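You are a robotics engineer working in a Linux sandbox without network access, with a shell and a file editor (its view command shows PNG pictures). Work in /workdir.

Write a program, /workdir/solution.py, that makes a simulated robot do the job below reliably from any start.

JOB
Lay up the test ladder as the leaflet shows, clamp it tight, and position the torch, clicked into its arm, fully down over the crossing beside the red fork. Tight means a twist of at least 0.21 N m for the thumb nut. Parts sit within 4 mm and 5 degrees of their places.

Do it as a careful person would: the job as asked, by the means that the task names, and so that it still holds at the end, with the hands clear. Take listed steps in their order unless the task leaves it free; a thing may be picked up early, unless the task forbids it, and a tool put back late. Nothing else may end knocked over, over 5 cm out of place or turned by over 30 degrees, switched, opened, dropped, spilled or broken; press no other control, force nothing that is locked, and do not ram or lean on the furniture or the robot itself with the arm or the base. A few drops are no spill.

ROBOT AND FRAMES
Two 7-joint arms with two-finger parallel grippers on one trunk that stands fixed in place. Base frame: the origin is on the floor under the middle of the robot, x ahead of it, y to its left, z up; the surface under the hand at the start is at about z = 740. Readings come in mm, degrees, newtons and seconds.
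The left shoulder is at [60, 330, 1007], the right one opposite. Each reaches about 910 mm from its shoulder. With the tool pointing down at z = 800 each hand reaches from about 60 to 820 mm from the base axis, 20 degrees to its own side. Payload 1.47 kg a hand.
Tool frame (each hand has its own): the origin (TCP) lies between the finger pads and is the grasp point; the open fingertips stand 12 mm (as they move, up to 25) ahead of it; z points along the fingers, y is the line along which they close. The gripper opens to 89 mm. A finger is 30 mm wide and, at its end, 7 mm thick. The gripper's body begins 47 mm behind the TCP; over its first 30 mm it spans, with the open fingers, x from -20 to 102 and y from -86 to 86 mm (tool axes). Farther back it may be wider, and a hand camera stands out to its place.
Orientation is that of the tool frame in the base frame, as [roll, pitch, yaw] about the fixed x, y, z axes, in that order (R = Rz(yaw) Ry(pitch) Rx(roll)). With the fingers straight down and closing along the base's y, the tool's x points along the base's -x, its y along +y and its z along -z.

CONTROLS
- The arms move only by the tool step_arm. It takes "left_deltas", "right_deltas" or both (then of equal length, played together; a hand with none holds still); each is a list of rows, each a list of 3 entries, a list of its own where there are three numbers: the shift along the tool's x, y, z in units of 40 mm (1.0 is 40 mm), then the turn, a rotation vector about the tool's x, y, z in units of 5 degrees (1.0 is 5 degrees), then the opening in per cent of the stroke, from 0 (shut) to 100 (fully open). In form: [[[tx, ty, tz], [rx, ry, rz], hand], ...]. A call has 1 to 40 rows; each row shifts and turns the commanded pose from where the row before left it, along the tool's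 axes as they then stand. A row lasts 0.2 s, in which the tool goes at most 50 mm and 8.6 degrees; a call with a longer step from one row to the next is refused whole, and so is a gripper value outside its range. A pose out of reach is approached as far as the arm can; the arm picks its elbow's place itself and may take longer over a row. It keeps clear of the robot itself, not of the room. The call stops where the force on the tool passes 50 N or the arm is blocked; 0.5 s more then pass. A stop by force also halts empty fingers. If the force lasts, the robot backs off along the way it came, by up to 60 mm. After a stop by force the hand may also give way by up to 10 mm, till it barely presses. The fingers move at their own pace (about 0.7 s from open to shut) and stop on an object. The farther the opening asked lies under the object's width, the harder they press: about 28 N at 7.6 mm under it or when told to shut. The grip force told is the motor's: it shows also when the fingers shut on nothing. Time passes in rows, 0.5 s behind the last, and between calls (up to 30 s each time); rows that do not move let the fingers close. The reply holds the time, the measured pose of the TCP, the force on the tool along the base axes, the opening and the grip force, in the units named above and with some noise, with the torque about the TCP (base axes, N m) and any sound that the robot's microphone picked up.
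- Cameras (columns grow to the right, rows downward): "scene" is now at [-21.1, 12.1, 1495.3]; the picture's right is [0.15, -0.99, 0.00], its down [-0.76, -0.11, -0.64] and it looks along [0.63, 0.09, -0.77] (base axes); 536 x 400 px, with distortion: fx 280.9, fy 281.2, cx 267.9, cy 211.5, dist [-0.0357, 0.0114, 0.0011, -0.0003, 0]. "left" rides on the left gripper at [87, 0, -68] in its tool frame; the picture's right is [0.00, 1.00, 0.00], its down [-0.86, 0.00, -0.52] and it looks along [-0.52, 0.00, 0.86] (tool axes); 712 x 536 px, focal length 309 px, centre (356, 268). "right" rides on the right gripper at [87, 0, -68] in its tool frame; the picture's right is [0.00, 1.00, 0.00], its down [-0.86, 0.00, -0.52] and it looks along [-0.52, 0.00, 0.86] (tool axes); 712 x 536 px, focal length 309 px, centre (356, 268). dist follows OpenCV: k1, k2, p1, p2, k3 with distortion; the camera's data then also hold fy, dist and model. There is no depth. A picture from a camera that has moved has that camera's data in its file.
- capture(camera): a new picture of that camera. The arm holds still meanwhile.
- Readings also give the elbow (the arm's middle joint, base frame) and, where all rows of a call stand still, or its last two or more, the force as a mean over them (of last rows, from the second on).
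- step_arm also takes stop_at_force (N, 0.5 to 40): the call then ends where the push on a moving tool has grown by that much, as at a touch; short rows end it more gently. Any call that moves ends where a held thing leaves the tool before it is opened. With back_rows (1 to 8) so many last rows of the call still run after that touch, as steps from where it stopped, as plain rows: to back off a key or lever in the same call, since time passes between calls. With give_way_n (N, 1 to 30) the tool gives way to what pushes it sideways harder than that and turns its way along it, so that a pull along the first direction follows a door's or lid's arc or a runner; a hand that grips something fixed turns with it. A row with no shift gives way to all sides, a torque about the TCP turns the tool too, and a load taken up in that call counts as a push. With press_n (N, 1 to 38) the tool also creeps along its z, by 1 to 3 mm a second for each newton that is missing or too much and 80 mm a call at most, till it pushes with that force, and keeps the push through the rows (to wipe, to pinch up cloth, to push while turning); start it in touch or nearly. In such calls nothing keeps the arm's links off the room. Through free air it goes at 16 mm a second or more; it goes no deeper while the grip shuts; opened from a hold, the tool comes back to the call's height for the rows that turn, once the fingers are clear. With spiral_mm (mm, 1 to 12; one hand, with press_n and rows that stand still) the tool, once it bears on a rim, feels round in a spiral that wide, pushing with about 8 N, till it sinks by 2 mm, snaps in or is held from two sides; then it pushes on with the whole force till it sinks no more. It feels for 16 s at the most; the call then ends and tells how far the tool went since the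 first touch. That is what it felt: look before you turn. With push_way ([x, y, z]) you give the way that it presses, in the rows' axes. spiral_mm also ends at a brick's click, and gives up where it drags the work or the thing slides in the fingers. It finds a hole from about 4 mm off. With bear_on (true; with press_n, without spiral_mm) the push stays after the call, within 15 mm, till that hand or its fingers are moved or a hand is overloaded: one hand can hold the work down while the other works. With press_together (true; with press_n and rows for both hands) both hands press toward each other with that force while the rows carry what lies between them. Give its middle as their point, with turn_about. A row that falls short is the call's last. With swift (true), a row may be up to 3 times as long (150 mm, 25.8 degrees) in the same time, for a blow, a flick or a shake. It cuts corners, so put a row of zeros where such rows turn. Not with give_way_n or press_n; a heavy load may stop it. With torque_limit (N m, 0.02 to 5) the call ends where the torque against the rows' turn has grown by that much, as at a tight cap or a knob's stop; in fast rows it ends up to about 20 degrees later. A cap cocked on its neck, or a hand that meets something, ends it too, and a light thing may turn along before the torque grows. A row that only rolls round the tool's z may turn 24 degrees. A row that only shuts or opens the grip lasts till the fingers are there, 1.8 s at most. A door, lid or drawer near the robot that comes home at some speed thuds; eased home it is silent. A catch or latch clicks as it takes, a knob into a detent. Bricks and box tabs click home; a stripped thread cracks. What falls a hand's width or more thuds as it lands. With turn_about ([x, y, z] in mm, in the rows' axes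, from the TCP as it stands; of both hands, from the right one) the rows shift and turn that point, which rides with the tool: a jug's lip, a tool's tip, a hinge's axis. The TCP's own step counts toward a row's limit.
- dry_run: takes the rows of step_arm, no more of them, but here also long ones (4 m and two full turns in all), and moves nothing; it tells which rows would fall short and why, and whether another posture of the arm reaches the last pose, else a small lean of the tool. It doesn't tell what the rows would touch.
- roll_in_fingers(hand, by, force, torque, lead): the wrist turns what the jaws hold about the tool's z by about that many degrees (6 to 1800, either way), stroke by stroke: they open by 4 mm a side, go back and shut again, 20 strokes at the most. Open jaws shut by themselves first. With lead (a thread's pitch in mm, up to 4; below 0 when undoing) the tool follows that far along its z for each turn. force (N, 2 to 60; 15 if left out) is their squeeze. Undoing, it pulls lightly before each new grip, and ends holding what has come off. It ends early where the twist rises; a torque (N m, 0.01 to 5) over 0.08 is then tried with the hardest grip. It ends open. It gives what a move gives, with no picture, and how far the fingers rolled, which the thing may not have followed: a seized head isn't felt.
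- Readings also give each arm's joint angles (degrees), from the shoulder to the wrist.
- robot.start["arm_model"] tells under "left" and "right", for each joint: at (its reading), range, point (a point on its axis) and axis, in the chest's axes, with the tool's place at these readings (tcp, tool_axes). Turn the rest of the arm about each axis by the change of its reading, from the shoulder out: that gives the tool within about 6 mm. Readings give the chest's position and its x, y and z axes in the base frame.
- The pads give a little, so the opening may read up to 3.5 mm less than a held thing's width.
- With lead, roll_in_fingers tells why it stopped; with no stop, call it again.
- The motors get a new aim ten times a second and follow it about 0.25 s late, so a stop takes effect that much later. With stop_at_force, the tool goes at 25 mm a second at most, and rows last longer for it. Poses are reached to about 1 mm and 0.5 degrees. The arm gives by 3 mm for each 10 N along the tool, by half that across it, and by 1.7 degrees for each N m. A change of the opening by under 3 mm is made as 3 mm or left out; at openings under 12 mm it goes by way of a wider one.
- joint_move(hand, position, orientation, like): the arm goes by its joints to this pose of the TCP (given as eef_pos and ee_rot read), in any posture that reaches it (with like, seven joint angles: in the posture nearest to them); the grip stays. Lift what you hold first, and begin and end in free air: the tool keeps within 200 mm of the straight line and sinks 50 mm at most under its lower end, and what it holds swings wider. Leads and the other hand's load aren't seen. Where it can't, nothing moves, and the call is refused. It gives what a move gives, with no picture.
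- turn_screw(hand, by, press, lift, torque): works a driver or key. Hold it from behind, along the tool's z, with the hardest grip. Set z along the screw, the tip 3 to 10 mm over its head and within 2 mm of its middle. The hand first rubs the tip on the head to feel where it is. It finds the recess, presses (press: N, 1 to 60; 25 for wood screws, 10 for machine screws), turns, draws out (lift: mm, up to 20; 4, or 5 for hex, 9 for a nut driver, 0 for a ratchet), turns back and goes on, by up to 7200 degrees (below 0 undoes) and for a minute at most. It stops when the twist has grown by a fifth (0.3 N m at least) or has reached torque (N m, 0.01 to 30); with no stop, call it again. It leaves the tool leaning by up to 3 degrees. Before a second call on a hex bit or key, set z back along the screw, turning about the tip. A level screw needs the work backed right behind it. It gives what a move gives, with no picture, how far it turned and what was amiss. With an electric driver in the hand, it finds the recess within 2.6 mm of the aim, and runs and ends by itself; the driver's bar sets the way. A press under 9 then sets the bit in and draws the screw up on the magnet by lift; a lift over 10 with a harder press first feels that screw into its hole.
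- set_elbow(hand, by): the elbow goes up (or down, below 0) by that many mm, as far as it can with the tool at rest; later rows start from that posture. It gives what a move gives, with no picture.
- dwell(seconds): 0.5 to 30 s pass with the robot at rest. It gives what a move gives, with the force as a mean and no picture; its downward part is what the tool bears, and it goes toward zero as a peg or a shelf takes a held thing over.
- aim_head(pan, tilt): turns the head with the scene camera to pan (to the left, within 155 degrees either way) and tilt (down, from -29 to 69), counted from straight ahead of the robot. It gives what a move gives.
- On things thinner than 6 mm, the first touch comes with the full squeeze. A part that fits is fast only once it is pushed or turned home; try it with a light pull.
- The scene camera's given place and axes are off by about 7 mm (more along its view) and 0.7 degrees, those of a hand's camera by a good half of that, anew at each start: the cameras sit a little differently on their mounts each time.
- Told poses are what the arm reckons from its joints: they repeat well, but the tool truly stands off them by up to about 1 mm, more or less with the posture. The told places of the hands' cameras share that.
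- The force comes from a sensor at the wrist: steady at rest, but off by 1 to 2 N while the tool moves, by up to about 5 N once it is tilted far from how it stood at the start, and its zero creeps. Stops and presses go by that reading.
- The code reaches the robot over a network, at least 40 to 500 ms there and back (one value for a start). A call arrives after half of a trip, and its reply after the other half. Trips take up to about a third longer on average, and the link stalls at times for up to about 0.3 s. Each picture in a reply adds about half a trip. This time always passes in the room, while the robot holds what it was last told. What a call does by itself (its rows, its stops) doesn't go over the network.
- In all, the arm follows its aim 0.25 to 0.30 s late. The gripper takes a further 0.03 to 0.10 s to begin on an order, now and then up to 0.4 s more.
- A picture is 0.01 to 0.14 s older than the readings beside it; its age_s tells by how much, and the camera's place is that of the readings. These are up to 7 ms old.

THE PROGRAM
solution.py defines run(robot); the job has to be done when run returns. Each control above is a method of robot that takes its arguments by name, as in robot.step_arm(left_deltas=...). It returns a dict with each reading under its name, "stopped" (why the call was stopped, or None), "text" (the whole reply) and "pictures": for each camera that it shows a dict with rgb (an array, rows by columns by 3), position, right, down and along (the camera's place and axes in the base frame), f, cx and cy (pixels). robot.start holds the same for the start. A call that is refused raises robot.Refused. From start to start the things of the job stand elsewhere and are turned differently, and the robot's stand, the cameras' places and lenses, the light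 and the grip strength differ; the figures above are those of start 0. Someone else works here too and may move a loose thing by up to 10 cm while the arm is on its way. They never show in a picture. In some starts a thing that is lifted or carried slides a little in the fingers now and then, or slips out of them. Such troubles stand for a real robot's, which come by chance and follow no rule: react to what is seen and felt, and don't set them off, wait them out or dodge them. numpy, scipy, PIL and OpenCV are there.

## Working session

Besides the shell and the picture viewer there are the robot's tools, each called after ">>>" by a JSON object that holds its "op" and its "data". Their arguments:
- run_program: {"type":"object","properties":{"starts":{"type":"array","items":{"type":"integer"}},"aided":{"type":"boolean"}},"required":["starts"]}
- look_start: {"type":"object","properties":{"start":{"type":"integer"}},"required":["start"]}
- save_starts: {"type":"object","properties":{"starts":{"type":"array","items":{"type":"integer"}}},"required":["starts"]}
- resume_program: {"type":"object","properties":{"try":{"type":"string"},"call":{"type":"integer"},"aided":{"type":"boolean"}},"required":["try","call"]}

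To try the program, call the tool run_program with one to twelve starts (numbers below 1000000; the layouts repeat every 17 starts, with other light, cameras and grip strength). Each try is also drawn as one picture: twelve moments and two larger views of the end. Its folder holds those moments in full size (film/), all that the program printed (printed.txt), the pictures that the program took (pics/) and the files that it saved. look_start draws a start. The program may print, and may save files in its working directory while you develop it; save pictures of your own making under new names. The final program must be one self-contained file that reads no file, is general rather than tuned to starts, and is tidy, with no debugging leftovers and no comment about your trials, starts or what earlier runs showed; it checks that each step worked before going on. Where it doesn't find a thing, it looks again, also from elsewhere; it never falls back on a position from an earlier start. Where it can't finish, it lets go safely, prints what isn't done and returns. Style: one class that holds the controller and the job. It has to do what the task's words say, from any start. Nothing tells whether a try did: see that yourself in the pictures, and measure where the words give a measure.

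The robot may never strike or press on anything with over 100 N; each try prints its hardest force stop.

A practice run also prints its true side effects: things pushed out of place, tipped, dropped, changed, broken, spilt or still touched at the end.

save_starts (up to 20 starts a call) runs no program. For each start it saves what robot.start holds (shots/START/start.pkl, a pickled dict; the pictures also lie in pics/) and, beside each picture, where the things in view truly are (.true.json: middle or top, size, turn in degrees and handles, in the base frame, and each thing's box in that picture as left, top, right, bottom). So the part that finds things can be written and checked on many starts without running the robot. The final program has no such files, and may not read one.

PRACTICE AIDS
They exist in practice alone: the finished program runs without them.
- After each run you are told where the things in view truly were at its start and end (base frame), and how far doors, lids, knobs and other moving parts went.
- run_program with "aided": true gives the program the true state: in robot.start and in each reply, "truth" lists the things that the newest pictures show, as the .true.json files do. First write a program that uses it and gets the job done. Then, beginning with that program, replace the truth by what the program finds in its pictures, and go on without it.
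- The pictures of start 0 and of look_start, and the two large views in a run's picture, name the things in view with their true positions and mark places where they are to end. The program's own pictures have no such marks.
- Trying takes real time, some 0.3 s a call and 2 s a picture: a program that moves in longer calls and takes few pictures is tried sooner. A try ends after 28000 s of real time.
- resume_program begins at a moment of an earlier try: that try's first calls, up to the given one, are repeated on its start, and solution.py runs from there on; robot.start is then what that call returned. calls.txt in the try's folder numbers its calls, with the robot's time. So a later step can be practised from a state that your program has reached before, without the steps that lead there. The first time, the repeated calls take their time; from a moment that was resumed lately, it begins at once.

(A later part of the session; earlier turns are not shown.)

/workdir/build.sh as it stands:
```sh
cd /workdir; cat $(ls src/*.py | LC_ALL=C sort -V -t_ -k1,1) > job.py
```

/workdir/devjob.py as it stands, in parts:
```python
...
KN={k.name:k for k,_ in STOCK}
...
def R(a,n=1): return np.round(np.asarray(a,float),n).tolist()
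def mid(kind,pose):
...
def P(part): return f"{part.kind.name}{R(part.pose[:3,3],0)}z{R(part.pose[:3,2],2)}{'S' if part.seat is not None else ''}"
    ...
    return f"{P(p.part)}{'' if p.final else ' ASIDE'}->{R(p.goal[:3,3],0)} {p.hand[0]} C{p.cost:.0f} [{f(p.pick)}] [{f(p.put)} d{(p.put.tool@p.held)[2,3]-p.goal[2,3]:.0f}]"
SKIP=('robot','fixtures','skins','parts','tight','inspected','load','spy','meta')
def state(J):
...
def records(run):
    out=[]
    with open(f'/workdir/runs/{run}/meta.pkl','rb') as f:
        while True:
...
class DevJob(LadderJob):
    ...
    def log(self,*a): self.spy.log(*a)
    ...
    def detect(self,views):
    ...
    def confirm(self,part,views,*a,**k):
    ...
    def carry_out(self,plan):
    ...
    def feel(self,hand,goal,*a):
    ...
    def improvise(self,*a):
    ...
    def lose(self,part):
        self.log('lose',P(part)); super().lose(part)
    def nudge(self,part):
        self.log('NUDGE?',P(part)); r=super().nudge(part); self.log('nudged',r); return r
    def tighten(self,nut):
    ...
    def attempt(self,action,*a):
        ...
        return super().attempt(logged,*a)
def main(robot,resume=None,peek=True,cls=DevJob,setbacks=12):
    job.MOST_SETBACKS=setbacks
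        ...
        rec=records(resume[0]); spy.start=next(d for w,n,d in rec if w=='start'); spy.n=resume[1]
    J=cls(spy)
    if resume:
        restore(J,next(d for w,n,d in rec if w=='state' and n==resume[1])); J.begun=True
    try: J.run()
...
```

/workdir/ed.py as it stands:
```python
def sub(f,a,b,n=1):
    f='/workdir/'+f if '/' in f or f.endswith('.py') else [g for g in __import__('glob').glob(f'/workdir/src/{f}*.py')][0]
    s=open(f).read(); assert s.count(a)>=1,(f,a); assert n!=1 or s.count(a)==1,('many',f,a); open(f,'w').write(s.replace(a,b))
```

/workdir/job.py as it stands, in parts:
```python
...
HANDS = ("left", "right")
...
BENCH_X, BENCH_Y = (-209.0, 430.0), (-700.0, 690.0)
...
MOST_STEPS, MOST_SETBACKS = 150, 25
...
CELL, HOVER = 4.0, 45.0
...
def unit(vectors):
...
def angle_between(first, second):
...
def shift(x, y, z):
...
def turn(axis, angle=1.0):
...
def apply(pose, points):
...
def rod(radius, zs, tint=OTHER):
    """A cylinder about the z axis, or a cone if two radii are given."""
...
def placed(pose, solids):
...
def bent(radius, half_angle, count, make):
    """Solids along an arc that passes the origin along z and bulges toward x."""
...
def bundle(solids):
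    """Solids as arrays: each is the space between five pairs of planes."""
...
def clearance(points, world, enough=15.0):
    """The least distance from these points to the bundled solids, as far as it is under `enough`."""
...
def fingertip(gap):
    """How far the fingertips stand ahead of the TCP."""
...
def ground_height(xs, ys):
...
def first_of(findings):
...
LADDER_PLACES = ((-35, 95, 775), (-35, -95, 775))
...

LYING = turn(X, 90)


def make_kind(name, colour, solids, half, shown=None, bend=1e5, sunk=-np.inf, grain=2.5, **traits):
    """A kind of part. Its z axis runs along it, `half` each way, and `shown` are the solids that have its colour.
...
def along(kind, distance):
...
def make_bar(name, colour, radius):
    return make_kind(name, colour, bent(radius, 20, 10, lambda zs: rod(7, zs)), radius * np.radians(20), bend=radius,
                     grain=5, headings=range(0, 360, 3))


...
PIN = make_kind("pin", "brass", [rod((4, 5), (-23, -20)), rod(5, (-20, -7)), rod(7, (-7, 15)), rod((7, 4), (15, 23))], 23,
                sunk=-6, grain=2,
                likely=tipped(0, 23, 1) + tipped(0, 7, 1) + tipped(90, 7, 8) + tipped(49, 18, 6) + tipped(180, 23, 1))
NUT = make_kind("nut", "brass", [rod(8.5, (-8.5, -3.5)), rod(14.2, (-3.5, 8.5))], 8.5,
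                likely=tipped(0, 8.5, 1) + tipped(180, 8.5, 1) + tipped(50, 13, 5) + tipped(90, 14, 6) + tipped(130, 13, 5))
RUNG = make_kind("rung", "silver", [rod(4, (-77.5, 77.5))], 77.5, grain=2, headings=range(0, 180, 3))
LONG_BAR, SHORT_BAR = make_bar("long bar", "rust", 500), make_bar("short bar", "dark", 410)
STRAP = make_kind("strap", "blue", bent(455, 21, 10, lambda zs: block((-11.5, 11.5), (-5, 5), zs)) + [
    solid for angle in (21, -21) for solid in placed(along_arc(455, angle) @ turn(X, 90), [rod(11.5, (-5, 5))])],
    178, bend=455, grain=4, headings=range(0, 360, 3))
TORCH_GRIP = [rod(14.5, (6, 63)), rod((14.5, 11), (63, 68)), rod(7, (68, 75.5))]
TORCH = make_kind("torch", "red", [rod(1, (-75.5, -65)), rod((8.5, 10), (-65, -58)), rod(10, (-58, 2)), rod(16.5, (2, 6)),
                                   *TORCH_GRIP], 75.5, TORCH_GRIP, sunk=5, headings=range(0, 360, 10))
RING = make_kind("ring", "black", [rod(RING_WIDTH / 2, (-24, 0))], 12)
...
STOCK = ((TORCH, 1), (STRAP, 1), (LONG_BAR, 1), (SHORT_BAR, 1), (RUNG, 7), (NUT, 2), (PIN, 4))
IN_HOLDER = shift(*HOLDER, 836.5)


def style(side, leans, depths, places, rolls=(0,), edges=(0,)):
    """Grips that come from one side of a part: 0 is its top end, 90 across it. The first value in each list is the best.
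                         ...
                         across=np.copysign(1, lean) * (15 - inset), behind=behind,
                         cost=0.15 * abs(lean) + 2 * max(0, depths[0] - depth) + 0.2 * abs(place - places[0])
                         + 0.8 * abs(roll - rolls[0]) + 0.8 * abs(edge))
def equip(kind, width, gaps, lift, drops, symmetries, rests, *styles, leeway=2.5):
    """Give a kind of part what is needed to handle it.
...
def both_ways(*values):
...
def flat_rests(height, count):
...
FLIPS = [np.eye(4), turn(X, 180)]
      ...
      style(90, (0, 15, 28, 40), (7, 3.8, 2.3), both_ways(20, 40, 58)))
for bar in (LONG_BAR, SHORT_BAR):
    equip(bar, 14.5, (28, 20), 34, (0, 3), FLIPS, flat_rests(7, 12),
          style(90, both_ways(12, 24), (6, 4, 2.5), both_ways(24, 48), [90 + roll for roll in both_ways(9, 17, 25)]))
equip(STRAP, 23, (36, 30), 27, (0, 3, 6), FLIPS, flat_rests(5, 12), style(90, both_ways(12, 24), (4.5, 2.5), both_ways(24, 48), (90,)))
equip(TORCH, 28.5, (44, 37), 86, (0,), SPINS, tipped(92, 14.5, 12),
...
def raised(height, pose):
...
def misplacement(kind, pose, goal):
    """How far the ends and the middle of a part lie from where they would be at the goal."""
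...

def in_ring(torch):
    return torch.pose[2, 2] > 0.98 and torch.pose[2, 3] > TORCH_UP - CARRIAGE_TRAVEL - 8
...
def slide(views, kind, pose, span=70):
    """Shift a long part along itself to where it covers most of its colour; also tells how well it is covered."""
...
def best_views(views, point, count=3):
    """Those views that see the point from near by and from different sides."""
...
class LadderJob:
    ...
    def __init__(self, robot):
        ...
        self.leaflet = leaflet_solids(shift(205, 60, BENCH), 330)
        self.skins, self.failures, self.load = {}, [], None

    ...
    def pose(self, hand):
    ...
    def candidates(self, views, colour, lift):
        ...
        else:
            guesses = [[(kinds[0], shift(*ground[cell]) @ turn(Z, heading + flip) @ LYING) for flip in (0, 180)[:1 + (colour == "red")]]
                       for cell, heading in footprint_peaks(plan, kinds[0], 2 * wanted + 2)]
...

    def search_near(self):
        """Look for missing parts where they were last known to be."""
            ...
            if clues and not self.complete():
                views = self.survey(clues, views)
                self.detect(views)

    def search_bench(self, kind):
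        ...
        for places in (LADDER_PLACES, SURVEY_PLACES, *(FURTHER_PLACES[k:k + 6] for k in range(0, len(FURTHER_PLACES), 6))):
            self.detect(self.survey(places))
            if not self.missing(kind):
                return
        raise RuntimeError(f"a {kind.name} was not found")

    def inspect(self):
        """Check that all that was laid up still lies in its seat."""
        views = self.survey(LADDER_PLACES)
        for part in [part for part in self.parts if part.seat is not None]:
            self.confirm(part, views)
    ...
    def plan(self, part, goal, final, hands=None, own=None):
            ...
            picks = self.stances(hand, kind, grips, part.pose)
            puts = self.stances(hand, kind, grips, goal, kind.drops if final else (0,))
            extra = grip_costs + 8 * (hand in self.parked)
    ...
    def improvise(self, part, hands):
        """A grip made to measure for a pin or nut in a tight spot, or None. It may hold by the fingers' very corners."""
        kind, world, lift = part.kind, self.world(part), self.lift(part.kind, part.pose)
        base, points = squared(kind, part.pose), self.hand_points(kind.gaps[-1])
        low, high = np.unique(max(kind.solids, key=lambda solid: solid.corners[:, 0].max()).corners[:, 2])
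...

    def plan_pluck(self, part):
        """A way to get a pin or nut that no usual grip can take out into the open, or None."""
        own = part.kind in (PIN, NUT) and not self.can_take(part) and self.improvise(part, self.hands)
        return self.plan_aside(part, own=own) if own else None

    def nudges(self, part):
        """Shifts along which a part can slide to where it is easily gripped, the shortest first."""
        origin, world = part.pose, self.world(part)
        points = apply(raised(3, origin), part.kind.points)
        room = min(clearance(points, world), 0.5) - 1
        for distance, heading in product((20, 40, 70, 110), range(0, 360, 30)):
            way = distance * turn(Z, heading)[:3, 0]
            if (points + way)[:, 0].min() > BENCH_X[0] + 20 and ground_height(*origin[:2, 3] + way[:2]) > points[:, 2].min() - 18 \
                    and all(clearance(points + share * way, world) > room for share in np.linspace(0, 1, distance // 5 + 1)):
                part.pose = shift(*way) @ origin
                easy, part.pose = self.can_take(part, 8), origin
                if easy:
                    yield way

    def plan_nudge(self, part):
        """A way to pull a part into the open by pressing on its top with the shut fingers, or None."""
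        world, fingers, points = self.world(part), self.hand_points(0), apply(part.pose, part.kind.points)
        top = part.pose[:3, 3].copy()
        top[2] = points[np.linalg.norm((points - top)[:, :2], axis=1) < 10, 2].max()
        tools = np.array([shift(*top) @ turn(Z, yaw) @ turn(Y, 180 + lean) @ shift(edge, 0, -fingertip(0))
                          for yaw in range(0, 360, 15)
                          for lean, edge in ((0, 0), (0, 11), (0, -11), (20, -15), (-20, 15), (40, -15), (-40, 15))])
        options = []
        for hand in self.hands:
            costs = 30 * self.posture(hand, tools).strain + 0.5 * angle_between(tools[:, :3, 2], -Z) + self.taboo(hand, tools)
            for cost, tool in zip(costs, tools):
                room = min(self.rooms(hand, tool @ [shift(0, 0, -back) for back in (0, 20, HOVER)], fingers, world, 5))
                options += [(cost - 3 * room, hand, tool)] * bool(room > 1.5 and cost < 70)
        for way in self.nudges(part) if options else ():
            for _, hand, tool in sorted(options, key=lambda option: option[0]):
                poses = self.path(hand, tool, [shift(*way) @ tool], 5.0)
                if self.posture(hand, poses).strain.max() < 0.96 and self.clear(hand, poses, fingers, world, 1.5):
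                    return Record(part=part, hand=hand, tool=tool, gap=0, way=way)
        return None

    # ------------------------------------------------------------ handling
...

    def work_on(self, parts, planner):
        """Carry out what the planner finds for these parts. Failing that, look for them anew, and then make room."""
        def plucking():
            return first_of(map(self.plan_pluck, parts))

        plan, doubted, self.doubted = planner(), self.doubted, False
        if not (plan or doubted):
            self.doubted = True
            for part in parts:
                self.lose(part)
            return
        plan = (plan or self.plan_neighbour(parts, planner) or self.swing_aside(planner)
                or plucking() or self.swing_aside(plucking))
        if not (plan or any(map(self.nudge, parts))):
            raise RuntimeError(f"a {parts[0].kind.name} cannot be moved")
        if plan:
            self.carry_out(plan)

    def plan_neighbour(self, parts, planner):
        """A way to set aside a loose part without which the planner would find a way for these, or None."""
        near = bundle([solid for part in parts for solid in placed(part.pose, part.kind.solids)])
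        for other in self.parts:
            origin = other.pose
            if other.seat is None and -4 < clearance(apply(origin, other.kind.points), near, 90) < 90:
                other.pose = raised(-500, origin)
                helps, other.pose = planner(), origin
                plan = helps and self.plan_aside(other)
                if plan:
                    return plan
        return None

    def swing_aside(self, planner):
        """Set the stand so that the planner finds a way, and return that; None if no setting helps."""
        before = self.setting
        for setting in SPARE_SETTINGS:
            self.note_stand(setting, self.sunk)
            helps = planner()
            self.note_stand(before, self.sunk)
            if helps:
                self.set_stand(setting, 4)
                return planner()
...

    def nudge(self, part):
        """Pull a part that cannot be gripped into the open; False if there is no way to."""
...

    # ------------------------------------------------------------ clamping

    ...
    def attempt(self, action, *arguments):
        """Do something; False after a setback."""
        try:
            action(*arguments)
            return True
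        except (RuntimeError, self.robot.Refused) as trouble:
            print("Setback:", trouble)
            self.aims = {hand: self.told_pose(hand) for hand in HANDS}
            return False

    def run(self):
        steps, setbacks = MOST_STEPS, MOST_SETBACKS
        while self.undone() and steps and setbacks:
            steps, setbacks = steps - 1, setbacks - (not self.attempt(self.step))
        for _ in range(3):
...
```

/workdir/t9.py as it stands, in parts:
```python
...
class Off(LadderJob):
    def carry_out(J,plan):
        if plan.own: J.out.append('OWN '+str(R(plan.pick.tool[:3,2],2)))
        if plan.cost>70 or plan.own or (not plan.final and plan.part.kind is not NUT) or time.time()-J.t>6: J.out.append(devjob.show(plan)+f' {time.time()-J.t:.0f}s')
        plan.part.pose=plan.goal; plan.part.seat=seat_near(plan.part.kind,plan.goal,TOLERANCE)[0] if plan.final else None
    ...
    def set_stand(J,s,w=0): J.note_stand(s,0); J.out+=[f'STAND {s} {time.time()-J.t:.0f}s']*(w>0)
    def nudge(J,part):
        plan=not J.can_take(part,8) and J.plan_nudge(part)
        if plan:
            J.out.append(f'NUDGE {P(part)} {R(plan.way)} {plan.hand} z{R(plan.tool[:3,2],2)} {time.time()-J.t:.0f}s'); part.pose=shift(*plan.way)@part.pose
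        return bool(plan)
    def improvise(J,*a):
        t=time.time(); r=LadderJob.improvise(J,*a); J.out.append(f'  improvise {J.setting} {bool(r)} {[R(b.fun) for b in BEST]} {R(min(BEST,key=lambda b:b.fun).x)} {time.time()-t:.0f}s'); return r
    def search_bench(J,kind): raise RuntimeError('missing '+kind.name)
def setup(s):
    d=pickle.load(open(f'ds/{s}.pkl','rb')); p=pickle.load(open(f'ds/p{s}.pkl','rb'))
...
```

```bash
cd /workdir; cp -r src /tmp/src_028; cat > /tmp/e1.py <<'E'
import sys; sys.path.insert(0,'/workdir')
from ed import sub
# ---- kinds
sub('a2','''    return make_kind(name, colour, bent(radius, 20, 10, lambda zs: rod(7, zs)), radius * np.radians(20), bend=radius,
                     grain=5, headings=range(0, 360, 3))''','''    return make_kind(name, colour, bent(radius, 20, 10, lambda zs: rod(7, zs)), radius * np.radians(20), bend=radius,
                     grain=5, headings=range(0, 360, 3), likely=[LYING, ON_BACK])''')
sub('a2','LYING = turn(X, 90)\n','LYING = turn(X, 90)\nON_BACK = shift(-9, 0, 0) @ LYING @ turn(Z, -90)\n')
sub('a2','grain=2, headings=range(0, 180, 3))','grain=2, headings=range(0, 180, 3), likely=[LYING])')
sub('a2','178, bend=455, grain=4, headings=range(0, 360, 3))','178, bend=455, grain=4, headings=range(0, 360, 3), likely=[LYING, ON_BACK])')
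sub('a2','''*TORCH_GRIP], 75.5, TORCH_GRIP, sunk=5, headings=range(0, 360, 10))''','''*TORCH_GRIP], 75.5, TORCH_GRIP, sunk=5, headings=range(0, 360, 10),
                  likely=[LYING, turn(Z, 180) @ LYING])''')
sub('a2','IN_HOLDER =','BENT = (LONG_BAR, SHORT_BAR, STRAP)\nIN_HOLDER =')
# ---- grips
sub('a3','def style(side, leans, depths, places, rolls=(0,), edges=(0,)):','def style(side, leans, depths, places, rolls=(0,), edges=(0,), cost=0.0):')
sub('a3','cost=0.15 * abs(lean) +','cost=cost + 0.15 * abs(lean) +')
sub('a3','''for bar in (LONG_BAR, SHORT_BAR):
    equip(bar, 14.5, (28, 20), 34, (0, 3), FLIPS, flat_rests(7, 12),
          style(90, both_ways(12, 24), (6, 4, 2.5), both_ways(24, 48), [90 + roll for roll in both_ways(9, 17, 25)]))
equip(STRAP, 23, (36, 30), 27, (0, 3, 6), FLIPS, flat_rests(5, 12), style(90, both_ways(12, 24), (4.5, 2.5), both_ways(24, 48), (90,)))''',
'''BAR_ROLLS = [90 + roll for roll in both_ways(8, 13, 20, 28)]
for bar in (LONG_BAR, SHORT_BAR):
    equip(bar, 14.5, (28, 20), 34, (0, 3, 6), FLIPS, flat_rests(7, 12), style(90, (0,), (6, 9, 4.5, 3.5), (0,), BAR_ROLLS),
          style(90, (12, -12), (6, 9), (0,), BAR_ROLLS, cost=8), style(90, (24, -24), (9,), (0,), BAR_ROLLS, cost=15),
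          style(90, (0,), (6, 9), (12, -12), BAR_ROLLS, cost=25))
equip(STRAP, 23, (36, 30), 27, (0, 3, 6), FLIPS, flat_rests(5, 12),
      style(90, both_ways(12, 24), (4.5, 2.5), (0,), (90,)), style(90, both_ways(12), (4.5,), (24, -24), (90,), cost=15))''')
# ---- finding
sub('f_find','''            guesses = [[(kinds[0], shift(*ground[cell]) @ turn(Z, heading + flip) @ LYING) for flip in (0, 180)[:1 + (colour == "red")]]''',
'''            guesses = [[(kinds[0], shift(*ground[cell]) @ turn(Z, heading) @ pose) for pose in kinds[0].likely]''')
sub('f_track','''        if part.kind is SHORT_BAR and part.seat is not None and len(self.free_seats(RUNG)) < 3 \\
                and slide(views, part.kind, part.seat, 0)[1] > 0.6:
            return True  # Under the rungs, this bar has no outline but that of its shadow.
''','')
sub('f_track','''    def search_near(self):''','''    def review(self, views):
        """Look for missing parts. Loose ones that the views show well are measured anew, for they may have been knocked."""
        self.cover(views)
        for part in [part for part in self.parts if part.seat is None]:
            centre = part.pose[:3, 3]
            near = [view for view in best_views(views, centre) if np.linalg.norm(view.pose[:3, 3] - centre) < 320]
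            if len(near) > 1:
                self.confirm(part, near[::-1])
        self.clues = []
        self.detect(views)

    def search_near(self):''')
sub('f_track','''                views = self.survey(clues, views)
                self.detect(views)''','''                views = self.survey(clues, views)
                self.review(views)''')
sub('f_track','''            self.detect(self.survey(places))
            if not self.missing(kind):
                return
''','''            self.review(self.survey(places))
            if not self.missing(kind):
                return
        self.patience -= MOST_SETBACKS // 4
''')
sub('f_track','''        """Check that all that was laid up still lies in its seat."""
        views = self.survey(LADDER_PLACES)
        for part in [part for part in self.parts if part.seat is not None]:''','''        """Check that all that was laid up still lies in its seat. The rungs hide the dark bar, but they rest on it."""
        views = self.survey(LADDER_PLACES)
        for part in [part for part in self.parts if part.seat is not None and part.kind is not SHORT_BAR]:''')
sub('c_','self.skins, self.failures, self.load = {}, [], None','self.skins, self.failures, self.load, self.patience = {}, [], None, MOST_SETBACKS')
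sub('i_','''        """Do something; False after a setback."""
        try:
            action(*arguments)
            return True
        except (RuntimeError, self.robot.Refused) as trouble:
            print("Setback:", trouble)
            self.aims = {hand: self.told_pose(hand) for hand in HANDS}
            return False''','''        """Do something, and get over it if it fails."""
        try:
            action(*arguments)
        except (RuntimeError, self.robot.Refused) as trouble:
            print("Setback:", trouble)
            self.aims = {hand: self.told_pose(hand) for hand in HANDS}
            self.patience -= 1''')
sub('i_','''        steps, setbacks = MOST_STEPS, MOST_SETBACKS
        while self.undone() and steps and setbacks:
            steps, setbacks = steps - 1, setbacks - (not self.attempt(self.step))''','''        for _ in range(MOST_STEPS):
            if self.undone() and self.patience > 0:
                self.attempt(self.step)''')
# ---- planning
sub('g_','kind.drops if final else (0,))','kind.drops if final or kind in BENT else (0,))')
s=open('/workdir/src/g_plan.py').read()
i=s.index('    def plan_pluck(self, part):')
s=s[:i]+'''    def plan_pluck(self, part):
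        """A way to get a part that no usual grip can take out into the open, or None."""
        own = part.kind in (PIN, NUT, *BENT) and not self.can_take(part) and self.improvise(part, self.hands)
        return self.plan_aside(part, own=own) if own else None

    def nudges(self, part, anywhere):
        """Shifts along which a part can slide, to where it is easily gripped or else `anywhere`; the shortest first."""
        origin, world = part.pose, self.world(part)
        points = apply(raised(3, origin), part.kind.points)
        room = min(clearance(points, world), 0.5) - 1
        ways = sorted((turn(Z, heading)[:3, 0] for heading in range(0, 360, 30)), key=lambda way: abs(way @ origin[:3, 2]))
        for distance, way in product((25, 45, 70, 100, 140), ways):
            x, y, _ = origin[:3, 3] + distance * way
            if x > BENCH_X[0] + 45 and abs(y) < 600 and ground_height(x, y) > points[:, 2].min() - 18 \\
                    and all(clearance(points + gone * way, world) > room for gone in range(5, distance + 1, 5)):
                part.pose = shift(*distance * way) @ origin
                easy, part.pose = anywhere or self.can_take(part, 8), origin
                if easy:
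                    yield distance * way

    def plan_nudge(self, part, gripping, anywhere=False):
        """A way to slide a part, held anywhere along it or else pressed on its top with the shut fingers; or None."""
        kind, world, options = part.kind, self.world(part), []
        if (gripping and kind not in BENT) or self.can_take(part, 8):
            return None
        gap, tools = (kind.gaps[-1], towing_poses(part)) if gripping else (0, pressing_poses(part))
        fingers = self.hand_points(gap)
        for hand in self.hands:
            strain = self.posture(hand, tools).strain
            costs = (30 * strain + 0.5 * angle_between(tools[:, :3, 2], -Z) + self.taboo(hand, tools)
                     + 0.05 * np.linalg.norm(tools[:, :3, 3] - part.pose[:3, 3], axis=1))
            for k in np.flatnonzero((strain < 0.9) & (costs < 70)):
                backed = raised(1.5, tools[k]) @ [shift(0, 0, -back) for back in (0, 20, HOVER)]
                room = min(self.rooms(hand, backed, fingers, world, 5))
                options += [(costs[k] - 3 * room, hand, tools[k])] * bool(room > 1.5)
        for way in self.nudges(part, anywhere) if options else ():
            for _, hand, tool in sorted(options, key=lambda option: option[0]):
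                poses = raised(1.5, self.path(hand, tool, [shift(*way) @ tool], 5.0))
                if self.posture(hand, poses).strain.max() < 0.96 and self.clear(hand, poses, fingers, world, 1.5):
                    return Record(part=part, hand=hand, tool=tool, gap=gap, way=way)
        return None
'''
open('/workdir/src/g_plan.py','w').write(s)
sub('g_','''        """A grip made to measure for a pin or nut in a tight spot, or None. It may hold by the fingers' very corners."""
        kind, world, lift = part.kind, self.world(part), self.lift(part.kind, part.pose)
''','''        """Makeshift grips, or None: off the middle of a bent part, or by the fingers' very corners on a pin or nut."""
        kind, world, lift = part.kind, self.world(part), self.lift(part.kind, part.pose)
        if kind in BENT:
            places = np.array([26, -26, 48, -48])
            return Record(grips=np.concatenate([along(kind, place) @ kind.grips for place in places]),
                          grip_costs=np.add.outer(abs(places), kind.grip_costs).ravel())
''')
sub('a3','''def in_ring(torch):''','''def towing_poses(part):
    """Tool poses that hold a bent part anywhere along it."""
    kind = part.kind
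    return np.concatenate([part.pose @ flip @ along(kind, place) @ kind.grips[kind.grip_costs < 10]
                           for flip, place in product(FLIPS, np.linspace(18 - kind.half, kind.half - 18, 13))])


def pressing_poses(part):
    """Tool poses that put the tip of the shut fingers on top of a part."""
    points, top = apply(part.pose, part.kind.points), part.pose[:3, 3].copy()
    top[2] = points[np.linalg.norm((points - top)[:, :2], axis=1) < 10, 2].max()
    return np.array([shift(*top) @ turn(Z, yaw) @ turn(Y, 180 + lean) @ shift(edge, 0, -fingertip(0))
                     for yaw in range(0, 360, 15)
                     for lean, edge in ((0, 0), (0, 11), (0, -11), (20, 15), (-20, -15), (40, 15), (-40, -15))])


def in_ring(torch):''')
s=open('/workdir/src/h_handle.py').read()
i=s.index('    def work_on(self, parts, planner):'); j=s.index('    def swing_aside(self, planner):')
s=s[:i]+'''    def work_on(self, parts, planner):
        """Carry out what the planner finds for these parts. Failing that, look for them anew, and then make room."""
        plan, doubted, self.doubted = planner(), self.doubted, False
        if plan:
            self.carry_out(plan)
        elif doubted:
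            self.make_room(parts, planner)
        else:
            self.doubted = True
            for part in parts:
                self.lose(part)

    def make_room(self, parts, planner):
        """Move what is in the way of these parts, or get them out into the open, by the gentlest means that will do."""
        def plucking():
            return first_of(map(self.plan_pluck, parts))

        def nudging(**manner):
            return first_of(self.plan_nudge(part, **manner) for part in parts + blockers)

        blockers = list(self.blockers(parts, planner))
        plan = (first_of(map(self.plan_aside, blockers)) or self.swing_aside(planner) or nudging(gripping=True)
                or plucking() or self.swing_aside(plucking) or nudging(gripping=False)
                or nudging(gripping=False, anywhere=True))
        if not plan:
            raise RuntimeError(f"a {parts[0].kind.name} cannot be moved")
        if hasattr(plan, "way"):
            self.nudge(plan)
        else:
            self.carry_out(plan)

    def blockers(self, parts, planner):
        """The loose parts near these without which the planner would find a way."""
        near = bundle([solid for part in parts for solid in placed(part.pose, part.kind.solids)])
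        for other in self.parts:
            origin = other.pose
            if other.seat is None and not any(other is part for part in parts) \\
                    and clearance(apply(origin, other.kind.points), near, 90) < 90:
                other.pose = raised(-500, origin)
                helps, other.pose = planner(), origin
                if helps:
                    yield other

'''+s[j:]
i=s.index('    def nudge(self, part):'); j=s.index('    # ------------------------------------------------------------ clamping')
s=s[:i]+'''    def nudge(self, plan):
        """Slide a part along the bench; it is looked for afterwards."""
        hand, part = plan.hand, plan.part
        self.hover(hand, plan)
        self.failures.append((hand, plan.tool))
        self.lose(part)
        if plan.gap:
            self.grip(hand, plan, part.kind.width)
            self.feel(hand, shift(*plan.way + 1.5 * Z) @ self.aim(hand), 12)
        elif self.feel(hand, raised(-5, plan.tool), 3) < 15:
            poses = self.path(hand, self.aim(hand), [shift(*plan.way) @ self.aim(hand)], 4.0)
            self.play(hand, poses, press_n=9 if part.kind in BENT else 4, push_way=self.down(hand))
            self.aims[hand] = self.told_pose(hand)
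            self.feel(hand, raised(4, self.aim(hand)), 10)
        self.clues[-1] = self.clues[-1] + plan.way / 2
        self.let_go(hand, plan.gap)

'''+s[j:]
open('/workdir/src/h_handle.py','w').write(s)
sub('./devjob.py','''    def nudge(self,part):
        self.log('NUDGE?',P(part)); r=super().nudge(part); self.log('nudged',r); return r''','''    def nudge(self,p):
        self.log('NUDGE',P(p.part),'gap',p.gap,'way',R(p.way,0),p.hand,R(p.tool[:3,3],0),R(p.tool[:3,2],2)); super().nudge(p)''')
sub('./t9.py','''    def nudge(J,part):
        plan=not J.can_take(part,8) and J.plan_nudge(part)
        if plan:
            J.out.append(f'NUDGE {P(part)} {R(plan.way)} {plan.hand} z{R(plan.tool[:3,2],2)} {time.time()-J.t:.0f}s'); part.pose=shift(*plan.way)@part.pose
        return bool(plan)''','''    def nudge(J,plan):
        part=plan.part
        J.out.append(f'NUDGE {P(part)} gap {plan.gap} {R(plan.way)} {plan.hand} at {R(plan.tool[:3,3],0)} z{R(plan.tool[:3,2],2)} {time.time()-J.t:.0f}s'); part.pose=shift(*plan.way)@part.pose''')
sub('./t9.py',"if plan.cost>70 or plan.own","if plan.cost>70 or plan.part.kind in BENT[:2] and plan.cost>36 or plan.own")
sub('./t9.py',"t=time.time(); r=LadderJob.improvise(J,*a); J.out","t=time.time(); r=LadderJob.improvise(J,*a)\n        if a[0].kind in BENT: return r\n        J.out")
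E
python3 /tmp/e1.py; sh build.sh; grep -n "kind in \|kind not in " job.py | head -20; cat all9.sh; timeout 500 python3 t9.py 3 9 16
```

```text
1329:            guesses = [[(kind, shift(*ground[cell] - 8 * Z) @ pose) for kind in (PIN, NUT) for pose in kind.likely]
1336:        guesses += [[(kind, seat)] for kind in kinds for seat in self.free_seats(kind) if self.begun and lift < 10]
1481:            puts = self.stances(hand, kind, grips, goal, kind.drops if final or kind in BENT else (0,))
1592:        if kind in BENT:
1622:        own = part.kind in (PIN, NUT, *BENT) and not self.can_take(part) and self.improvise(part, self.hands)
1643:        if (gripping and kind not in BENT) or self.can_take(part, 8):
1724:        if kind in (PIN, NUT):
1845:            self.play(hand, poses, press_n=9 if part.kind in BENT else 4, push_way=self.down(hand))
2013:        elif kind in (STRAP, NUT) and self.inspected is not kind:
export OMP_NUM_THREADS=1 OPENBLAS_NUM_THREADS=1; sh build.sh; (timeout 550 python3 t9.py 0 1 2 3 4 5 6 7 8 > /tmp/a.txt 2>&1 & timeout 550 python3 t9.py 9 10 11 12 13 14 15 16 > /tmp/b.txt 2>&1; wait); cat /tmp/a.txt /tmp/b.txt | cut -c1-190
3 23 moves 15 s
   pin[110.0, -120.0, 758.0]z[0.75, 0.0, 0.67] ASIDE->[116.0, -480.0, 763.0] l C66 [t13 g26 c15] [t54 g24 c26 d0] 4s
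   long bar[-5.0, 400.0, 759.0]z[1.0, 0.0, -0.0]->[29.0, 0.0, 767.0] l C82 [t14 g28 c35] [t14 g19 c31 d3] 0s
   lose short bar[-64.0, 455.0, 747.0]z[-0.98, -0.17, 0.0] 0s
   NUDGE short bar[-64.0, 455.0, 747.0]z[-0.98, -0.17, 0.0] gap 20 [-70.0, 0.0, 0.0] left at [-189.0, 450.0, 768.0] z[0.02, 0.14, -0.99] 0s
   short bar[-134.0, 455.0, 747.0]z[-0.98, -0.17, 0.0]->[-61.0, 0.0, 767.0] l C81 [t13 g20 c39] [t13 g19 c27 d0] 0s
9 22 moves 25 s
   pin[209.0, 53.0, 763.0]z[-0.0, -0.0, 1.0]->[-58.0, -101.0, 767.0] l C33 [t12 g26 c20] [t12 g24 c5 d0] 6s
   pin[146.0, -247.0, 763.0]z[0.0, -0.0, 1.0]->[-0.0, -115.0, 767.0] l C79 [t36 g26 c45] [t36 g24 c20 d0] 4s
   lose long bar[-4.0, 479.0, 747.0]z[-0.91, 0.42, -0.0] 0s
   OWN [0.11, 0.2, -0.97]
   long bar[-4.0, 479.0, 747.0]z[-0.91, 0.42, -0.0] ASIDE->[4.0, -540.0, 747.0] l C154 [t13 g20 c41] [t13 g19 c10 d0] 1s
   short bar[-38.0, 355.0, 763.0]z[1.0, -0.04, -0.03]->[-61.0, 0.0, 767.0] l C45 [t17 g28 c7] [t8 g19 c28 d0] 1s
16 21 moves 18 s
   long bar[11.0, 445.0, 748.0]z[-0.94, -0.33, 0.05] ASIDE->[4.0, -560.0, 747.0] l C112 [t3 g28 c3] [t13 g24 c12 d3] 1s
   short bar[-4.0, 340.0, 759.0]z[1.0, 0.0, -0.0]->[-61.0, 0.0, 767.0] l C39 [t8 g28 c4] [t8 g19 c26 d0] 0s
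   nut[15.0, -347.0, 754.0]z[0.53, 0.59, 0.61] ASIDE->[-28.0, -500.0, 756.0] l C146 [t40 g42 c14] [t0 g39 c1 d0] 6s
```

```bash
cd /workdir; cat > /tmp/e2.py <<'E'
import sys; sys.path.insert(0,'/workdir')
from ed import sub
sub('a3','''          style(90, (0,), (6, 9), (12, -12), BAR_ROLLS, cost=25))''','''          style(90, (0,), (6, 9), (12, -12), BAR_ROLLS, cost=25), style(90, (0,), (2.5,), (0,), (107, 73), cost=35))''')
sub('a3',"+ 0.8 * abs(roll - rolls[0]) +","+ 0.8 * abs((roll + 45) % 90 - 45) +")
sub('g_','''    def can_take(self, part, count=None):
        """Whether a hand can grip the part, if need be with one of only so many of its handiest grips."""
        world = self.world(part)
        for hand in self.hands:
            picks = self.stances(hand, part.kind, part.kind.grips, part.pose)
            if any(self.roomiest(picks, k, world, False) for k in np.argsort(part.kind.grip_costs + picks.costs.min(1))[:count]):
                return True''','''    def can_take(self, part, easily=False):
        """Whether a hand can grip the part; `easily` is with one of its few best grips."""
        kind, world = part.kind, self.world(part)
        for hand in self.hands:
            picks = self.stances(hand, kind, kind.grips, part.pose)
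            ranked = np.argsort(kind.grip_costs + picks.costs.min(1))
            ranked = ranked[kind.grip_costs[ranked] < 20][:8] if easily else ranked
            if any(self.roomiest(picks, k, world, False) for k in ranked):
                return True''')
sub('g_','anywhere or self.can_take(part, 8), origin','anywhere or self.can_take(part, easily=True), origin')
sub('g_','or self.can_take(part, 8):','or self.can_take(part, easily=True):')
E
python3 /tmp/e2.py; sh build.sh; timeout 500 python3 t9.py 3 9 16; cat > t20.py <<'E'
from rp import *
import sys
run=sys.argv[1]; J=job_at(run,int(sys.argv[2])); vs=[view_at(J,run,int(n)) for n in sys.argv[4:]]
for p in list(J.parts):
    if p.kind.name==sys.argv[3]: J.forget(p)
old=[(p,p.pose) for p in J.parts]; t=time.time(); J.review(vs); print(round(time.time()-t),'s')
for p,pose in old:
    if not any(p is q for q in J.parts): print('lost',P(p))
    elif misplacement(p.kind,pose,p.pose)>3: print('moved',P(p),misplacement(p.kind,pose,p.pose))
for p in J.parts:
    if not any(p is q for q,_ in old): print('new',P(p),R(p.pose[:3,0],2),round(p.score,2),R(mid(p.kind,p.pose),0))
E
grep -a "^\[2[0-9][0-9]" runs/028_start16/log.txt | grep -a "detect\|STEP" | cut -c1-100 | head -12; python3 -c "
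from rp import *
print([k for w,k,d in recs('028_start16') if w=='view' and 205<k<290]); print([k for w,k,d in recs('028_start3') if w=='view' and 410<k<460],[k for w,k,d in recs('028_start3') if w=='state' and 410<k<460])"
```

```text
3 23 moves 14 s
   pin[110.0, -120.0, 758.0]z[0.75, 0.0, 0.67] ASIDE->[116.0, -480.0, 763.0] l C66 [t13 g26 c15] [t54 g24 c26 d0] 4s
   long bar[-5.0, 400.0, 759.0]z[1.0, 0.0, -0.0]->[29.0, 0.0, 767.0] l C82 [t14 g28 c35] [t14 g19 c31 d3] 0s
   lose short bar[-64.0, 455.0, 747.0]z[-0.98, -0.17, 0.0] 0s
   NUDGE short bar[-64.0, 455.0, 747.0]z[-0.98, -0.17, 0.0] gap 20 [-70.0, 0.0, 0.0] left at [-189.0, 450.0, 768.0] z[0.02, 0.14, -0.99] 0s
   short bar[-134.0, 455.0, 747.0]z[-0.98, -0.17, 0.0]->[-61.0, 0.0, 767.0] l C81 [t13 g20 c39] [t13 g19 c27 d0] 0s
9 21 moves 26 s
   pin[209.0, 53.0, 763.0]z[-0.0, -0.0, 1.0]->[-58.0, -101.0, 767.0] l C33 [t12 g26 c20] [t12 g24 c5 d0] 6s
   pin[146.0, -247.0, 763.0]z[0.0, -0.0, 1.0]->[-0.0, -115.0, 767.0] l C79 [t36 g26 c45] [t36 g24 c20 d0] 5s
   long bar[-4.0, 479.0, 747.0]z[-0.91, 0.42, -0.0] ASIDE->[4.0, -540.0, 747.0] l C139 [t17 g20 c32] [t17 g24 c10 d3] 2s
   short bar[-38.0, 355.0, 763.0]z[1.0, -0.04, -0.03]->[-61.0, 0.0, 767.0] l C45 [t17 g28 c7] [t8 g19 c28 d0] 1s
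16 21 moves 18 s
   long bar[11.0, 445.0, 748.0]z[-0.94, -0.33, 0.05] ASIDE->[4.0, -560.0, 747.0] l C112 [t3 g28 c3] [t13 g24 c12 d3] 1s
   short bar[-4.0, 340.0, 759.0]z[1.0, 0.0, -0.0]->[-61.0, 0.0, 767.0] l C39 [t8 g28 c4] [t8 g19 c26 d0] 0s
   nut[15.0, -347.0, 754.0]z[0.53, 0.59, 0.61] ASIDE->[-28.0, -500.0, 756.0] l C146 [t40 g42 c14] [t0 g39 c1 d0] 6s
[209 t=327 cpu=54] STEP
[211 t=331 cpu=54] STEP
[217 t=335 cpu=58] detect 2 views: missing {'long bar': 1}
[223 t=346 cpu=59] detect 4 views: long bar[68.0, 398.0, 756.0]z[0.79, -0.61, 0.06]0.74 missing {}
[223 t=346 cpu=59] STEP
[245 t=379 cpu=62] STEP
[253 t=390 cpu=64] STEP
[261 t=398 cpu=67] detect 2 views: missing {'short bar': 1}
[267 t=408 cpu=72] detect 4 views: short bar[-131.0, 251.0, 763.0]z[-0.97, -0.2, 0.13]0.55 missing {
[267 t=408 cpu=72] STEP
[273 t=423 cpu=75] STEP
[279 t=431 cpu=79] detect 2 views: missing {'short bar': 1}
[214, 217, 220, 223, 227, 230, 238, 242, 245, 249, 253, 257, 261, 264, 267, 270, 273, 276, 279, 282, 285, 288]
[417, 420, 423, 426, 429, 432, 444, 447, 450, 453, 456, 459] [412, 414, 426, 439, 441, 447, 447, 459]
```

```bash
cd /workdir; python3 t20.py 028_start16 211 "long bar" 214 217; echo; python3 t20.py 028_start16 211 "long bar" 214 217 220 223; echo; python3 t20.py 028_start16 253 "short bar" 257 261; echo;  python3 t20.py 028_start16 253 "short bar" 257 261 264 267; echo; python3 t20.py 028_start3 414 "short bar" 417 420;  echo; python3 t20.py 028_start3 414 "short bar" 417 420 423 426; echo;  python3 t20.py 028_start3 441 "short bar" 444 447
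```

```text
3 s
new long bar[72.0, 387.0, 773.0]z[0.81, -0.56, -0.2] [0.45, 0.8, -0.41] 0.64 [66.0, 376.0, 779.0]

2 s
moved strap[0.0, 258.0, 757.0]z[1.0, 0.09, -0.0] 40.349045498054565
new long bar[68.0, 398.0, 756.0]z[0.79, -0.61, 0.06] [0.61, 0.79, 0.03] 0.74 [59.0, 386.0, 756.0]

1 s
moved strap[2.0, 258.0, 757.0]z[1.0, 0.09, -0.0] 40.73090667925723
new short bar[4.0, 279.0, 759.0]z[1.0, 0.07, -0.0] [-0.07, 1.0, -0.0] 0.88 [5.0, 267.0, 759.0]

2 s
moved strap[59.0, 259.0, 757.0]z[1.0, -0.04, -0.0] 67.96741173184459
new short bar[5.0, 279.0, 759.0]z[1.0, 0.07, -0.0] [-0.07, 1.0, -0.0] 0.92 [6.0, 267.0, 759.0]

2 s
lost strap[-4.0, 282.0, 757.0]z[1.0, 0.0, -0.0]
new strap[-30.0, 258.0, 759.0]z[1.0, -0.03, -0.02] [0.04, 0.99, 0.12] 0.73 [-30.0, 244.0, 757.0]
new short bar[-105.0, 468.0, 748.0]z[-0.98, -0.22, 0.04] [-0.04, -0.03, -1.0] 0.86 [-105.0, 468.0, 760.0]

2 s
moved strap[-1.0, 256.0, 757.0]z[1.0, -0.09, -0.03] 42.02098478120851
new short bar[-106.0, 468.0, 748.0]z[-0.98, -0.22, 0.04] [-0.04, -0.02, -1.0] 0.88 [-105.0, 468.0, 760.0]

1 s
new short bar[-127.0, 471.0, 747.0]z[-0.96, -0.29, -0.04] [0.03, 0.02, -1.0] 0.85 [-127.0, 471.0, 759.0]
```

```bash
cd /workdir; cat > t21.py <<'E'
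from rp import *
import sys, t9
run=sys.argv[1]; J=job_at(run,int(sys.argv[2])); vs=[view_at(J,run,int(n)) for n in sys.argv[3:]]
J.review(vs); J.__class__=t9.Off; J.out=[]; J.load=None
t9.finish(J); print(*J.out[:14],sep='\n')
E
python3 t21.py 028_start16 253 257 261; echo; python3 t21.py 028_start3 441 444 447; cat solution.py; cat dev.py | head -60
```

```text
lose short bar[4.0, 279.0, 759.0]z[1.0, 0.07, -0.0] 1s
NUDGE short bar[4.0, 279.0, 759.0]z[1.0, 0.07, -0.0] gap 0 [0.0, 25.0, 0.0] left at [4.0, 279.0, 791.0] z[-0.0, 0.0, -1.0] 37s
short bar[4.0, 304.0, 759.0]z[1.0, 0.07, -0.0]->[-61.0, 0.0, 767.0] l C37 [t8 g28 c2] [t8 g19 c25 d0] 0s
nut[16.0, -345.0, 757.0]z[-0.33, -0.53, -0.78] ASIDE->[-28.0, -500.0, 756.0] l C145 [t23 g42 c10] [t28 g39 c7 d0] 1s

lose short bar[-127.0, 471.0, 747.0]z[-0.96, -0.29, -0.04] 0s
NUDGE short bar[-127.0, 471.0, 747.0]z[-0.96, -0.29, -0.04] gap 0 [-12.5, 21.7, 0.0] left at [-131.0, 469.0, 783.0] z[0.56, 0.32, -0.77] 5s
lose short bar[-139.0, 493.0, 747.0]z[-0.96, -0.29, -0.04] 0s
NUDGE short bar[-139.0, 493.0, 747.0]z[-0.96, -0.29, -0.04] gap 0 [-12.5, 21.7, 0.0] left at [-138.0, 489.0, 783.0] z[-0.17, 0.62, -0.77] 5s
lose short bar[-152.0, 515.0, 747.0]z[-0.96, -0.29, -0.04] 0s
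NUDGE short bar[-152.0, 515.0, 747.0]z[-0.96, -0.29, -0.04] gap 0 [12.5, -21.7, 0.0] left at [-155.0, 512.0, 783.0] z[0.45, 0.45, -0.77] 5s
lose short bar[-139.0, 493.0, 747.0]z[-0.96, -0.29, -0.04] 0s
NUDGE short bar[-139.0, 493.0, 747.0]z[-0.96, -0.29, -0.04] gap 0 [-12.5, 21.7, 0.0] left at [-138.0, 489.0, 783.0] z[-0.17, 0.62, -0.77] 5s
lose short bar[-152.0, 515.0, 747.0]z[-0.96, -0.29, -0.04] 0s
NUDGE short bar[-152.0, 515.0, 747.0]z[-0.96, -0.29, -0.04] gap 0 [12.5, -21.7, 0.0] left at [-155.0, 512.0, 783.0] z[0.45, 0.45, -0.77] 5s
lose short bar[-139.0, 493.0, 747.0]z[-0.96, -0.29, -0.04] 0s
NUDGE short bar[-139.0, 493.0, 747.0]z[-0.96, -0.29, -0.04] gap 0 [-12.5, 21.7, 0.0] left at [-138.0, 489.0, 783.0] z[-0.17, 0.62, -0.77] 5s
lose short bar[-152.0, 515.0, 747.0]z[-0.96, -0.29, -0.04] 0s
NUDGE short bar[-152.0, 515.0, 747.0]z[-0.96, -0.29, -0.04] gap 0 [12.5, -21.7, 0.0] left at [-155.0, 512.0, 783.0] z[0.45, 0.45, -0.77] 5s
import sys; sys.path.insert(0,'/workdir')
import devjob
def run(robot): devjob.main(robot)
"""Development wrapper: logs, keeps pictures and truth."""
import sys, time, pickle, traceback
sys.path.insert(0, '/workdir')
import numpy as np, cv2
import job
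from job import *

def pack(view):
    d = {k: v for k, v in vars(view).items() if k not in ('rgb', 'maps', 'depth', 'tint', 'bare')}
    d['png'] = cv2.imencode('.png', view.rgb)[1]
    return d

def unpack(d):
    v = Record(**{k: x for k, x in d.items() if k != 'png'})
    v.rgb = cv2.imdecode(d['png'], 1); v.maps = {}
    return v

class Spy:
    def __init__(self, robot):
        self._r = robot; self.start = robot.start; self.Refused = robot.Refused
        self.n = 0; self.truth = robot.start.get('truth'); self.t = robot.start.get('time', 0); self.npic = 0
        self.f = open('log.txt', 'w', buffering=1); self.g = open('trace.txt', 'w', buffering=1)
        np.set_printoptions(suppress=True, linewidth=200)
    def log(self, *a):
        print(f'[{self.n} t={self.t:.0f} cpu={time.process_time():.0f}]', *a, file=self.f)
    def __getattr__(self, name):
        fn = getattr(self._r, name)
        def call(**k):
            r = fn(**k); self.n += 1
            self.t = r.get('time', self.t)
            if name == 'capture': self.truth = r.get('truth'); self.npic += 1
            if name != 'capture':
                brief = {a: (len(b) if a.endswith('deltas') else b) for a, b in k.items()}
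                h = k.get('hand') or ('left' if 'left_deltas' in k else 'right')
                if name == 'dry_run': print(self.n, name, brief, r['text'][:300].replace('\n', ' | '), file=self.g)
                else: print(self.n, f't={self.t:.1f}', name, brief, *[r.get(h + a) for a in ('_eef_pos', '_ee_rot', '_ft_force', '_finger_gap', '_joint angles', '_elbow')], [(a, b) for a, b in r.items() if b and not a.startswith(('left_', 'right_', 'chest', 'head', 'text', 'time', 'truth', 'pictures'))], file=self.g)
            if r.get('stopped') or r.get('heard'):
                self.log('  ', name, 'stopped:', r.get('stopped'), 'heard:', r.get('heard'))
            return r
        return call
```

```bash
cd /workdir; cat > /tmp/e3.py <<'E'
import sys; sys.path.insert(0,'/workdir')
from ed import sub
sub('g_','''        ways = sorted((turn(Z, heading)[:3, 0] for heading in range(0, 360, 30)), key=lambda way: abs(way @ origin[:3, 2]))
''','''        outward = unit(origin[:3, 3] - self.shoulder(self.nearest_hands(origin[:3, 3])[0]))
        ways = sorted((turn(Z, heading)[:3, 0] for heading in range(0, 360, 30)),
                      key=lambda way: abs(way @ origin[:3, 2]) + 0.3 * way @ outward)
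''')
sub('./devjob.py','def main(robot,resume=None,peek=True,cls=DevJob,setbacks=12):','def main(robot,resume=None,peek=True,cls=DevJob,setbacks=12,until=None,steps=150):\n    job.MOST_STEPS=steps')
sub('./devjob.py','    J=cls(spy)\n','    J=cls(spy)\n    if until: J.undone=lambda:["x"]*bool(J.free_seats(KN[until]))\n')
sub('./devjob.py',"SKIP=('robot',","SKIP=('undone','patience','robot',")
E
python3 /tmp/e3.py; sh build.sh; cat > solution.py <<'E'
import sys; sys.path.insert(0,'/workdir')
import devjob
def run(robot): devjob.main(robot,resume=('028_start16',253),until='short bar',steps=14,setbacks=4)
E
```

```text
(no output)
```

>>> {"op": "resume_program", "data": {"try": "028_start16", "call": 253, "aided": true}}

```text
start 16: the program ran to its end; ended at 527 s after 68 calls; force stops 0; side effects: none; picture: runs/029_start16/film.png
truly, at the start (base frame, mm): locating pin middle [648.0, 215.0, 763.0], turned -42.0 degrees; locating pin middle [668.0, 438.0, 763.0], turned 1.0 degrees; locating pin middle [655.0, 318.0, 763.0], turned 60.0 degrees; locating pin middle [298.0, 322.0, 763.0], turned 136.0 degrees; long curved bar middle [451.0, 788.0, 753.0], turned -160.0 degrees; short curved bar middle [440.0, 658.0, 759.0], turned 0.0 degrees; ladder rung middle [245.0, -105.0, 744.0], turned -180.0 degrees; ladder rung middle [322.0, -73.0, 756.0], turned -4.0 degrees; ladder rung middle [359.0, -4.0, 753.0], turned -1.0 degrees; ladder rung middle [408.0, -100.0, 756.0], turned -1.0 degrees; ladder rung middle [439.0, -12.0, 754.0], turned 3.0 degrees; ladder rung middle [472.0, -85.0, 756.0], turned -7.0 degrees; ladder rung middle [582.0, -7.0, 744.0], turned 2.0 degrees; clamp strap middle [440.0, 596.0, 757.0], turned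 0.0 degrees; thumb nut middle [465.0, 317.0, 768.0], turned -114.0 degrees; thumb nut middle [458.0, -18.0, 754.0], turned 132.0 degrees
truly, at the end (base frame, mm): locating pin middle [386.0, 229.0, 767.0], turned -137.0 degrees; locating pin middle [386.0, 431.0, 767.0], turned -76.0 degrees; locating pin middle [445.0, 214.0, 767.0], turned -28.0 degrees; locating pin middle [445.0, 445.0, 767.0], turned 161.0 degrees; long curved bar middle [459.0, 330.0, 767.0], turned 90.0 degrees; short curved bar middle [371.0, 330.0, 767.0], turned -90.0 degrees; ladder rung middle [245.0, -105.0, 744.0], turned -180.0 degrees; ladder rung middle [322.0, -73.0, 756.0], turned -4.0 degrees; ladder rung middle [359.0, -4.0, 753.0], turned -1.0 degrees; ladder rung middle [408.0, -100.0, 756.0], turned -1.0 degrees; ladder rung middle [439.0, -12.0, 754.0], turned 3.0 degrees; ladder rung middle [472.0, -85.0, 756.0], turned -7.0 degrees; ladder rung middle [582.0, -7.0, 744.0], turned 2.0 degrees; clamp strap middle [446.0, 572.0, 757.0], turned 5.0 degrees; thumb nut middle [369.0, -170.0, 748.0], turned -123.0 degrees; thumb nut middle [458.0, -18.0, 754.0], turned 132.0 degrees
Setback: the left hand was stopped: stopped in row 4 (left hand): the held thing left the tool; the commanded pose is now the measured one
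The job is done.
```

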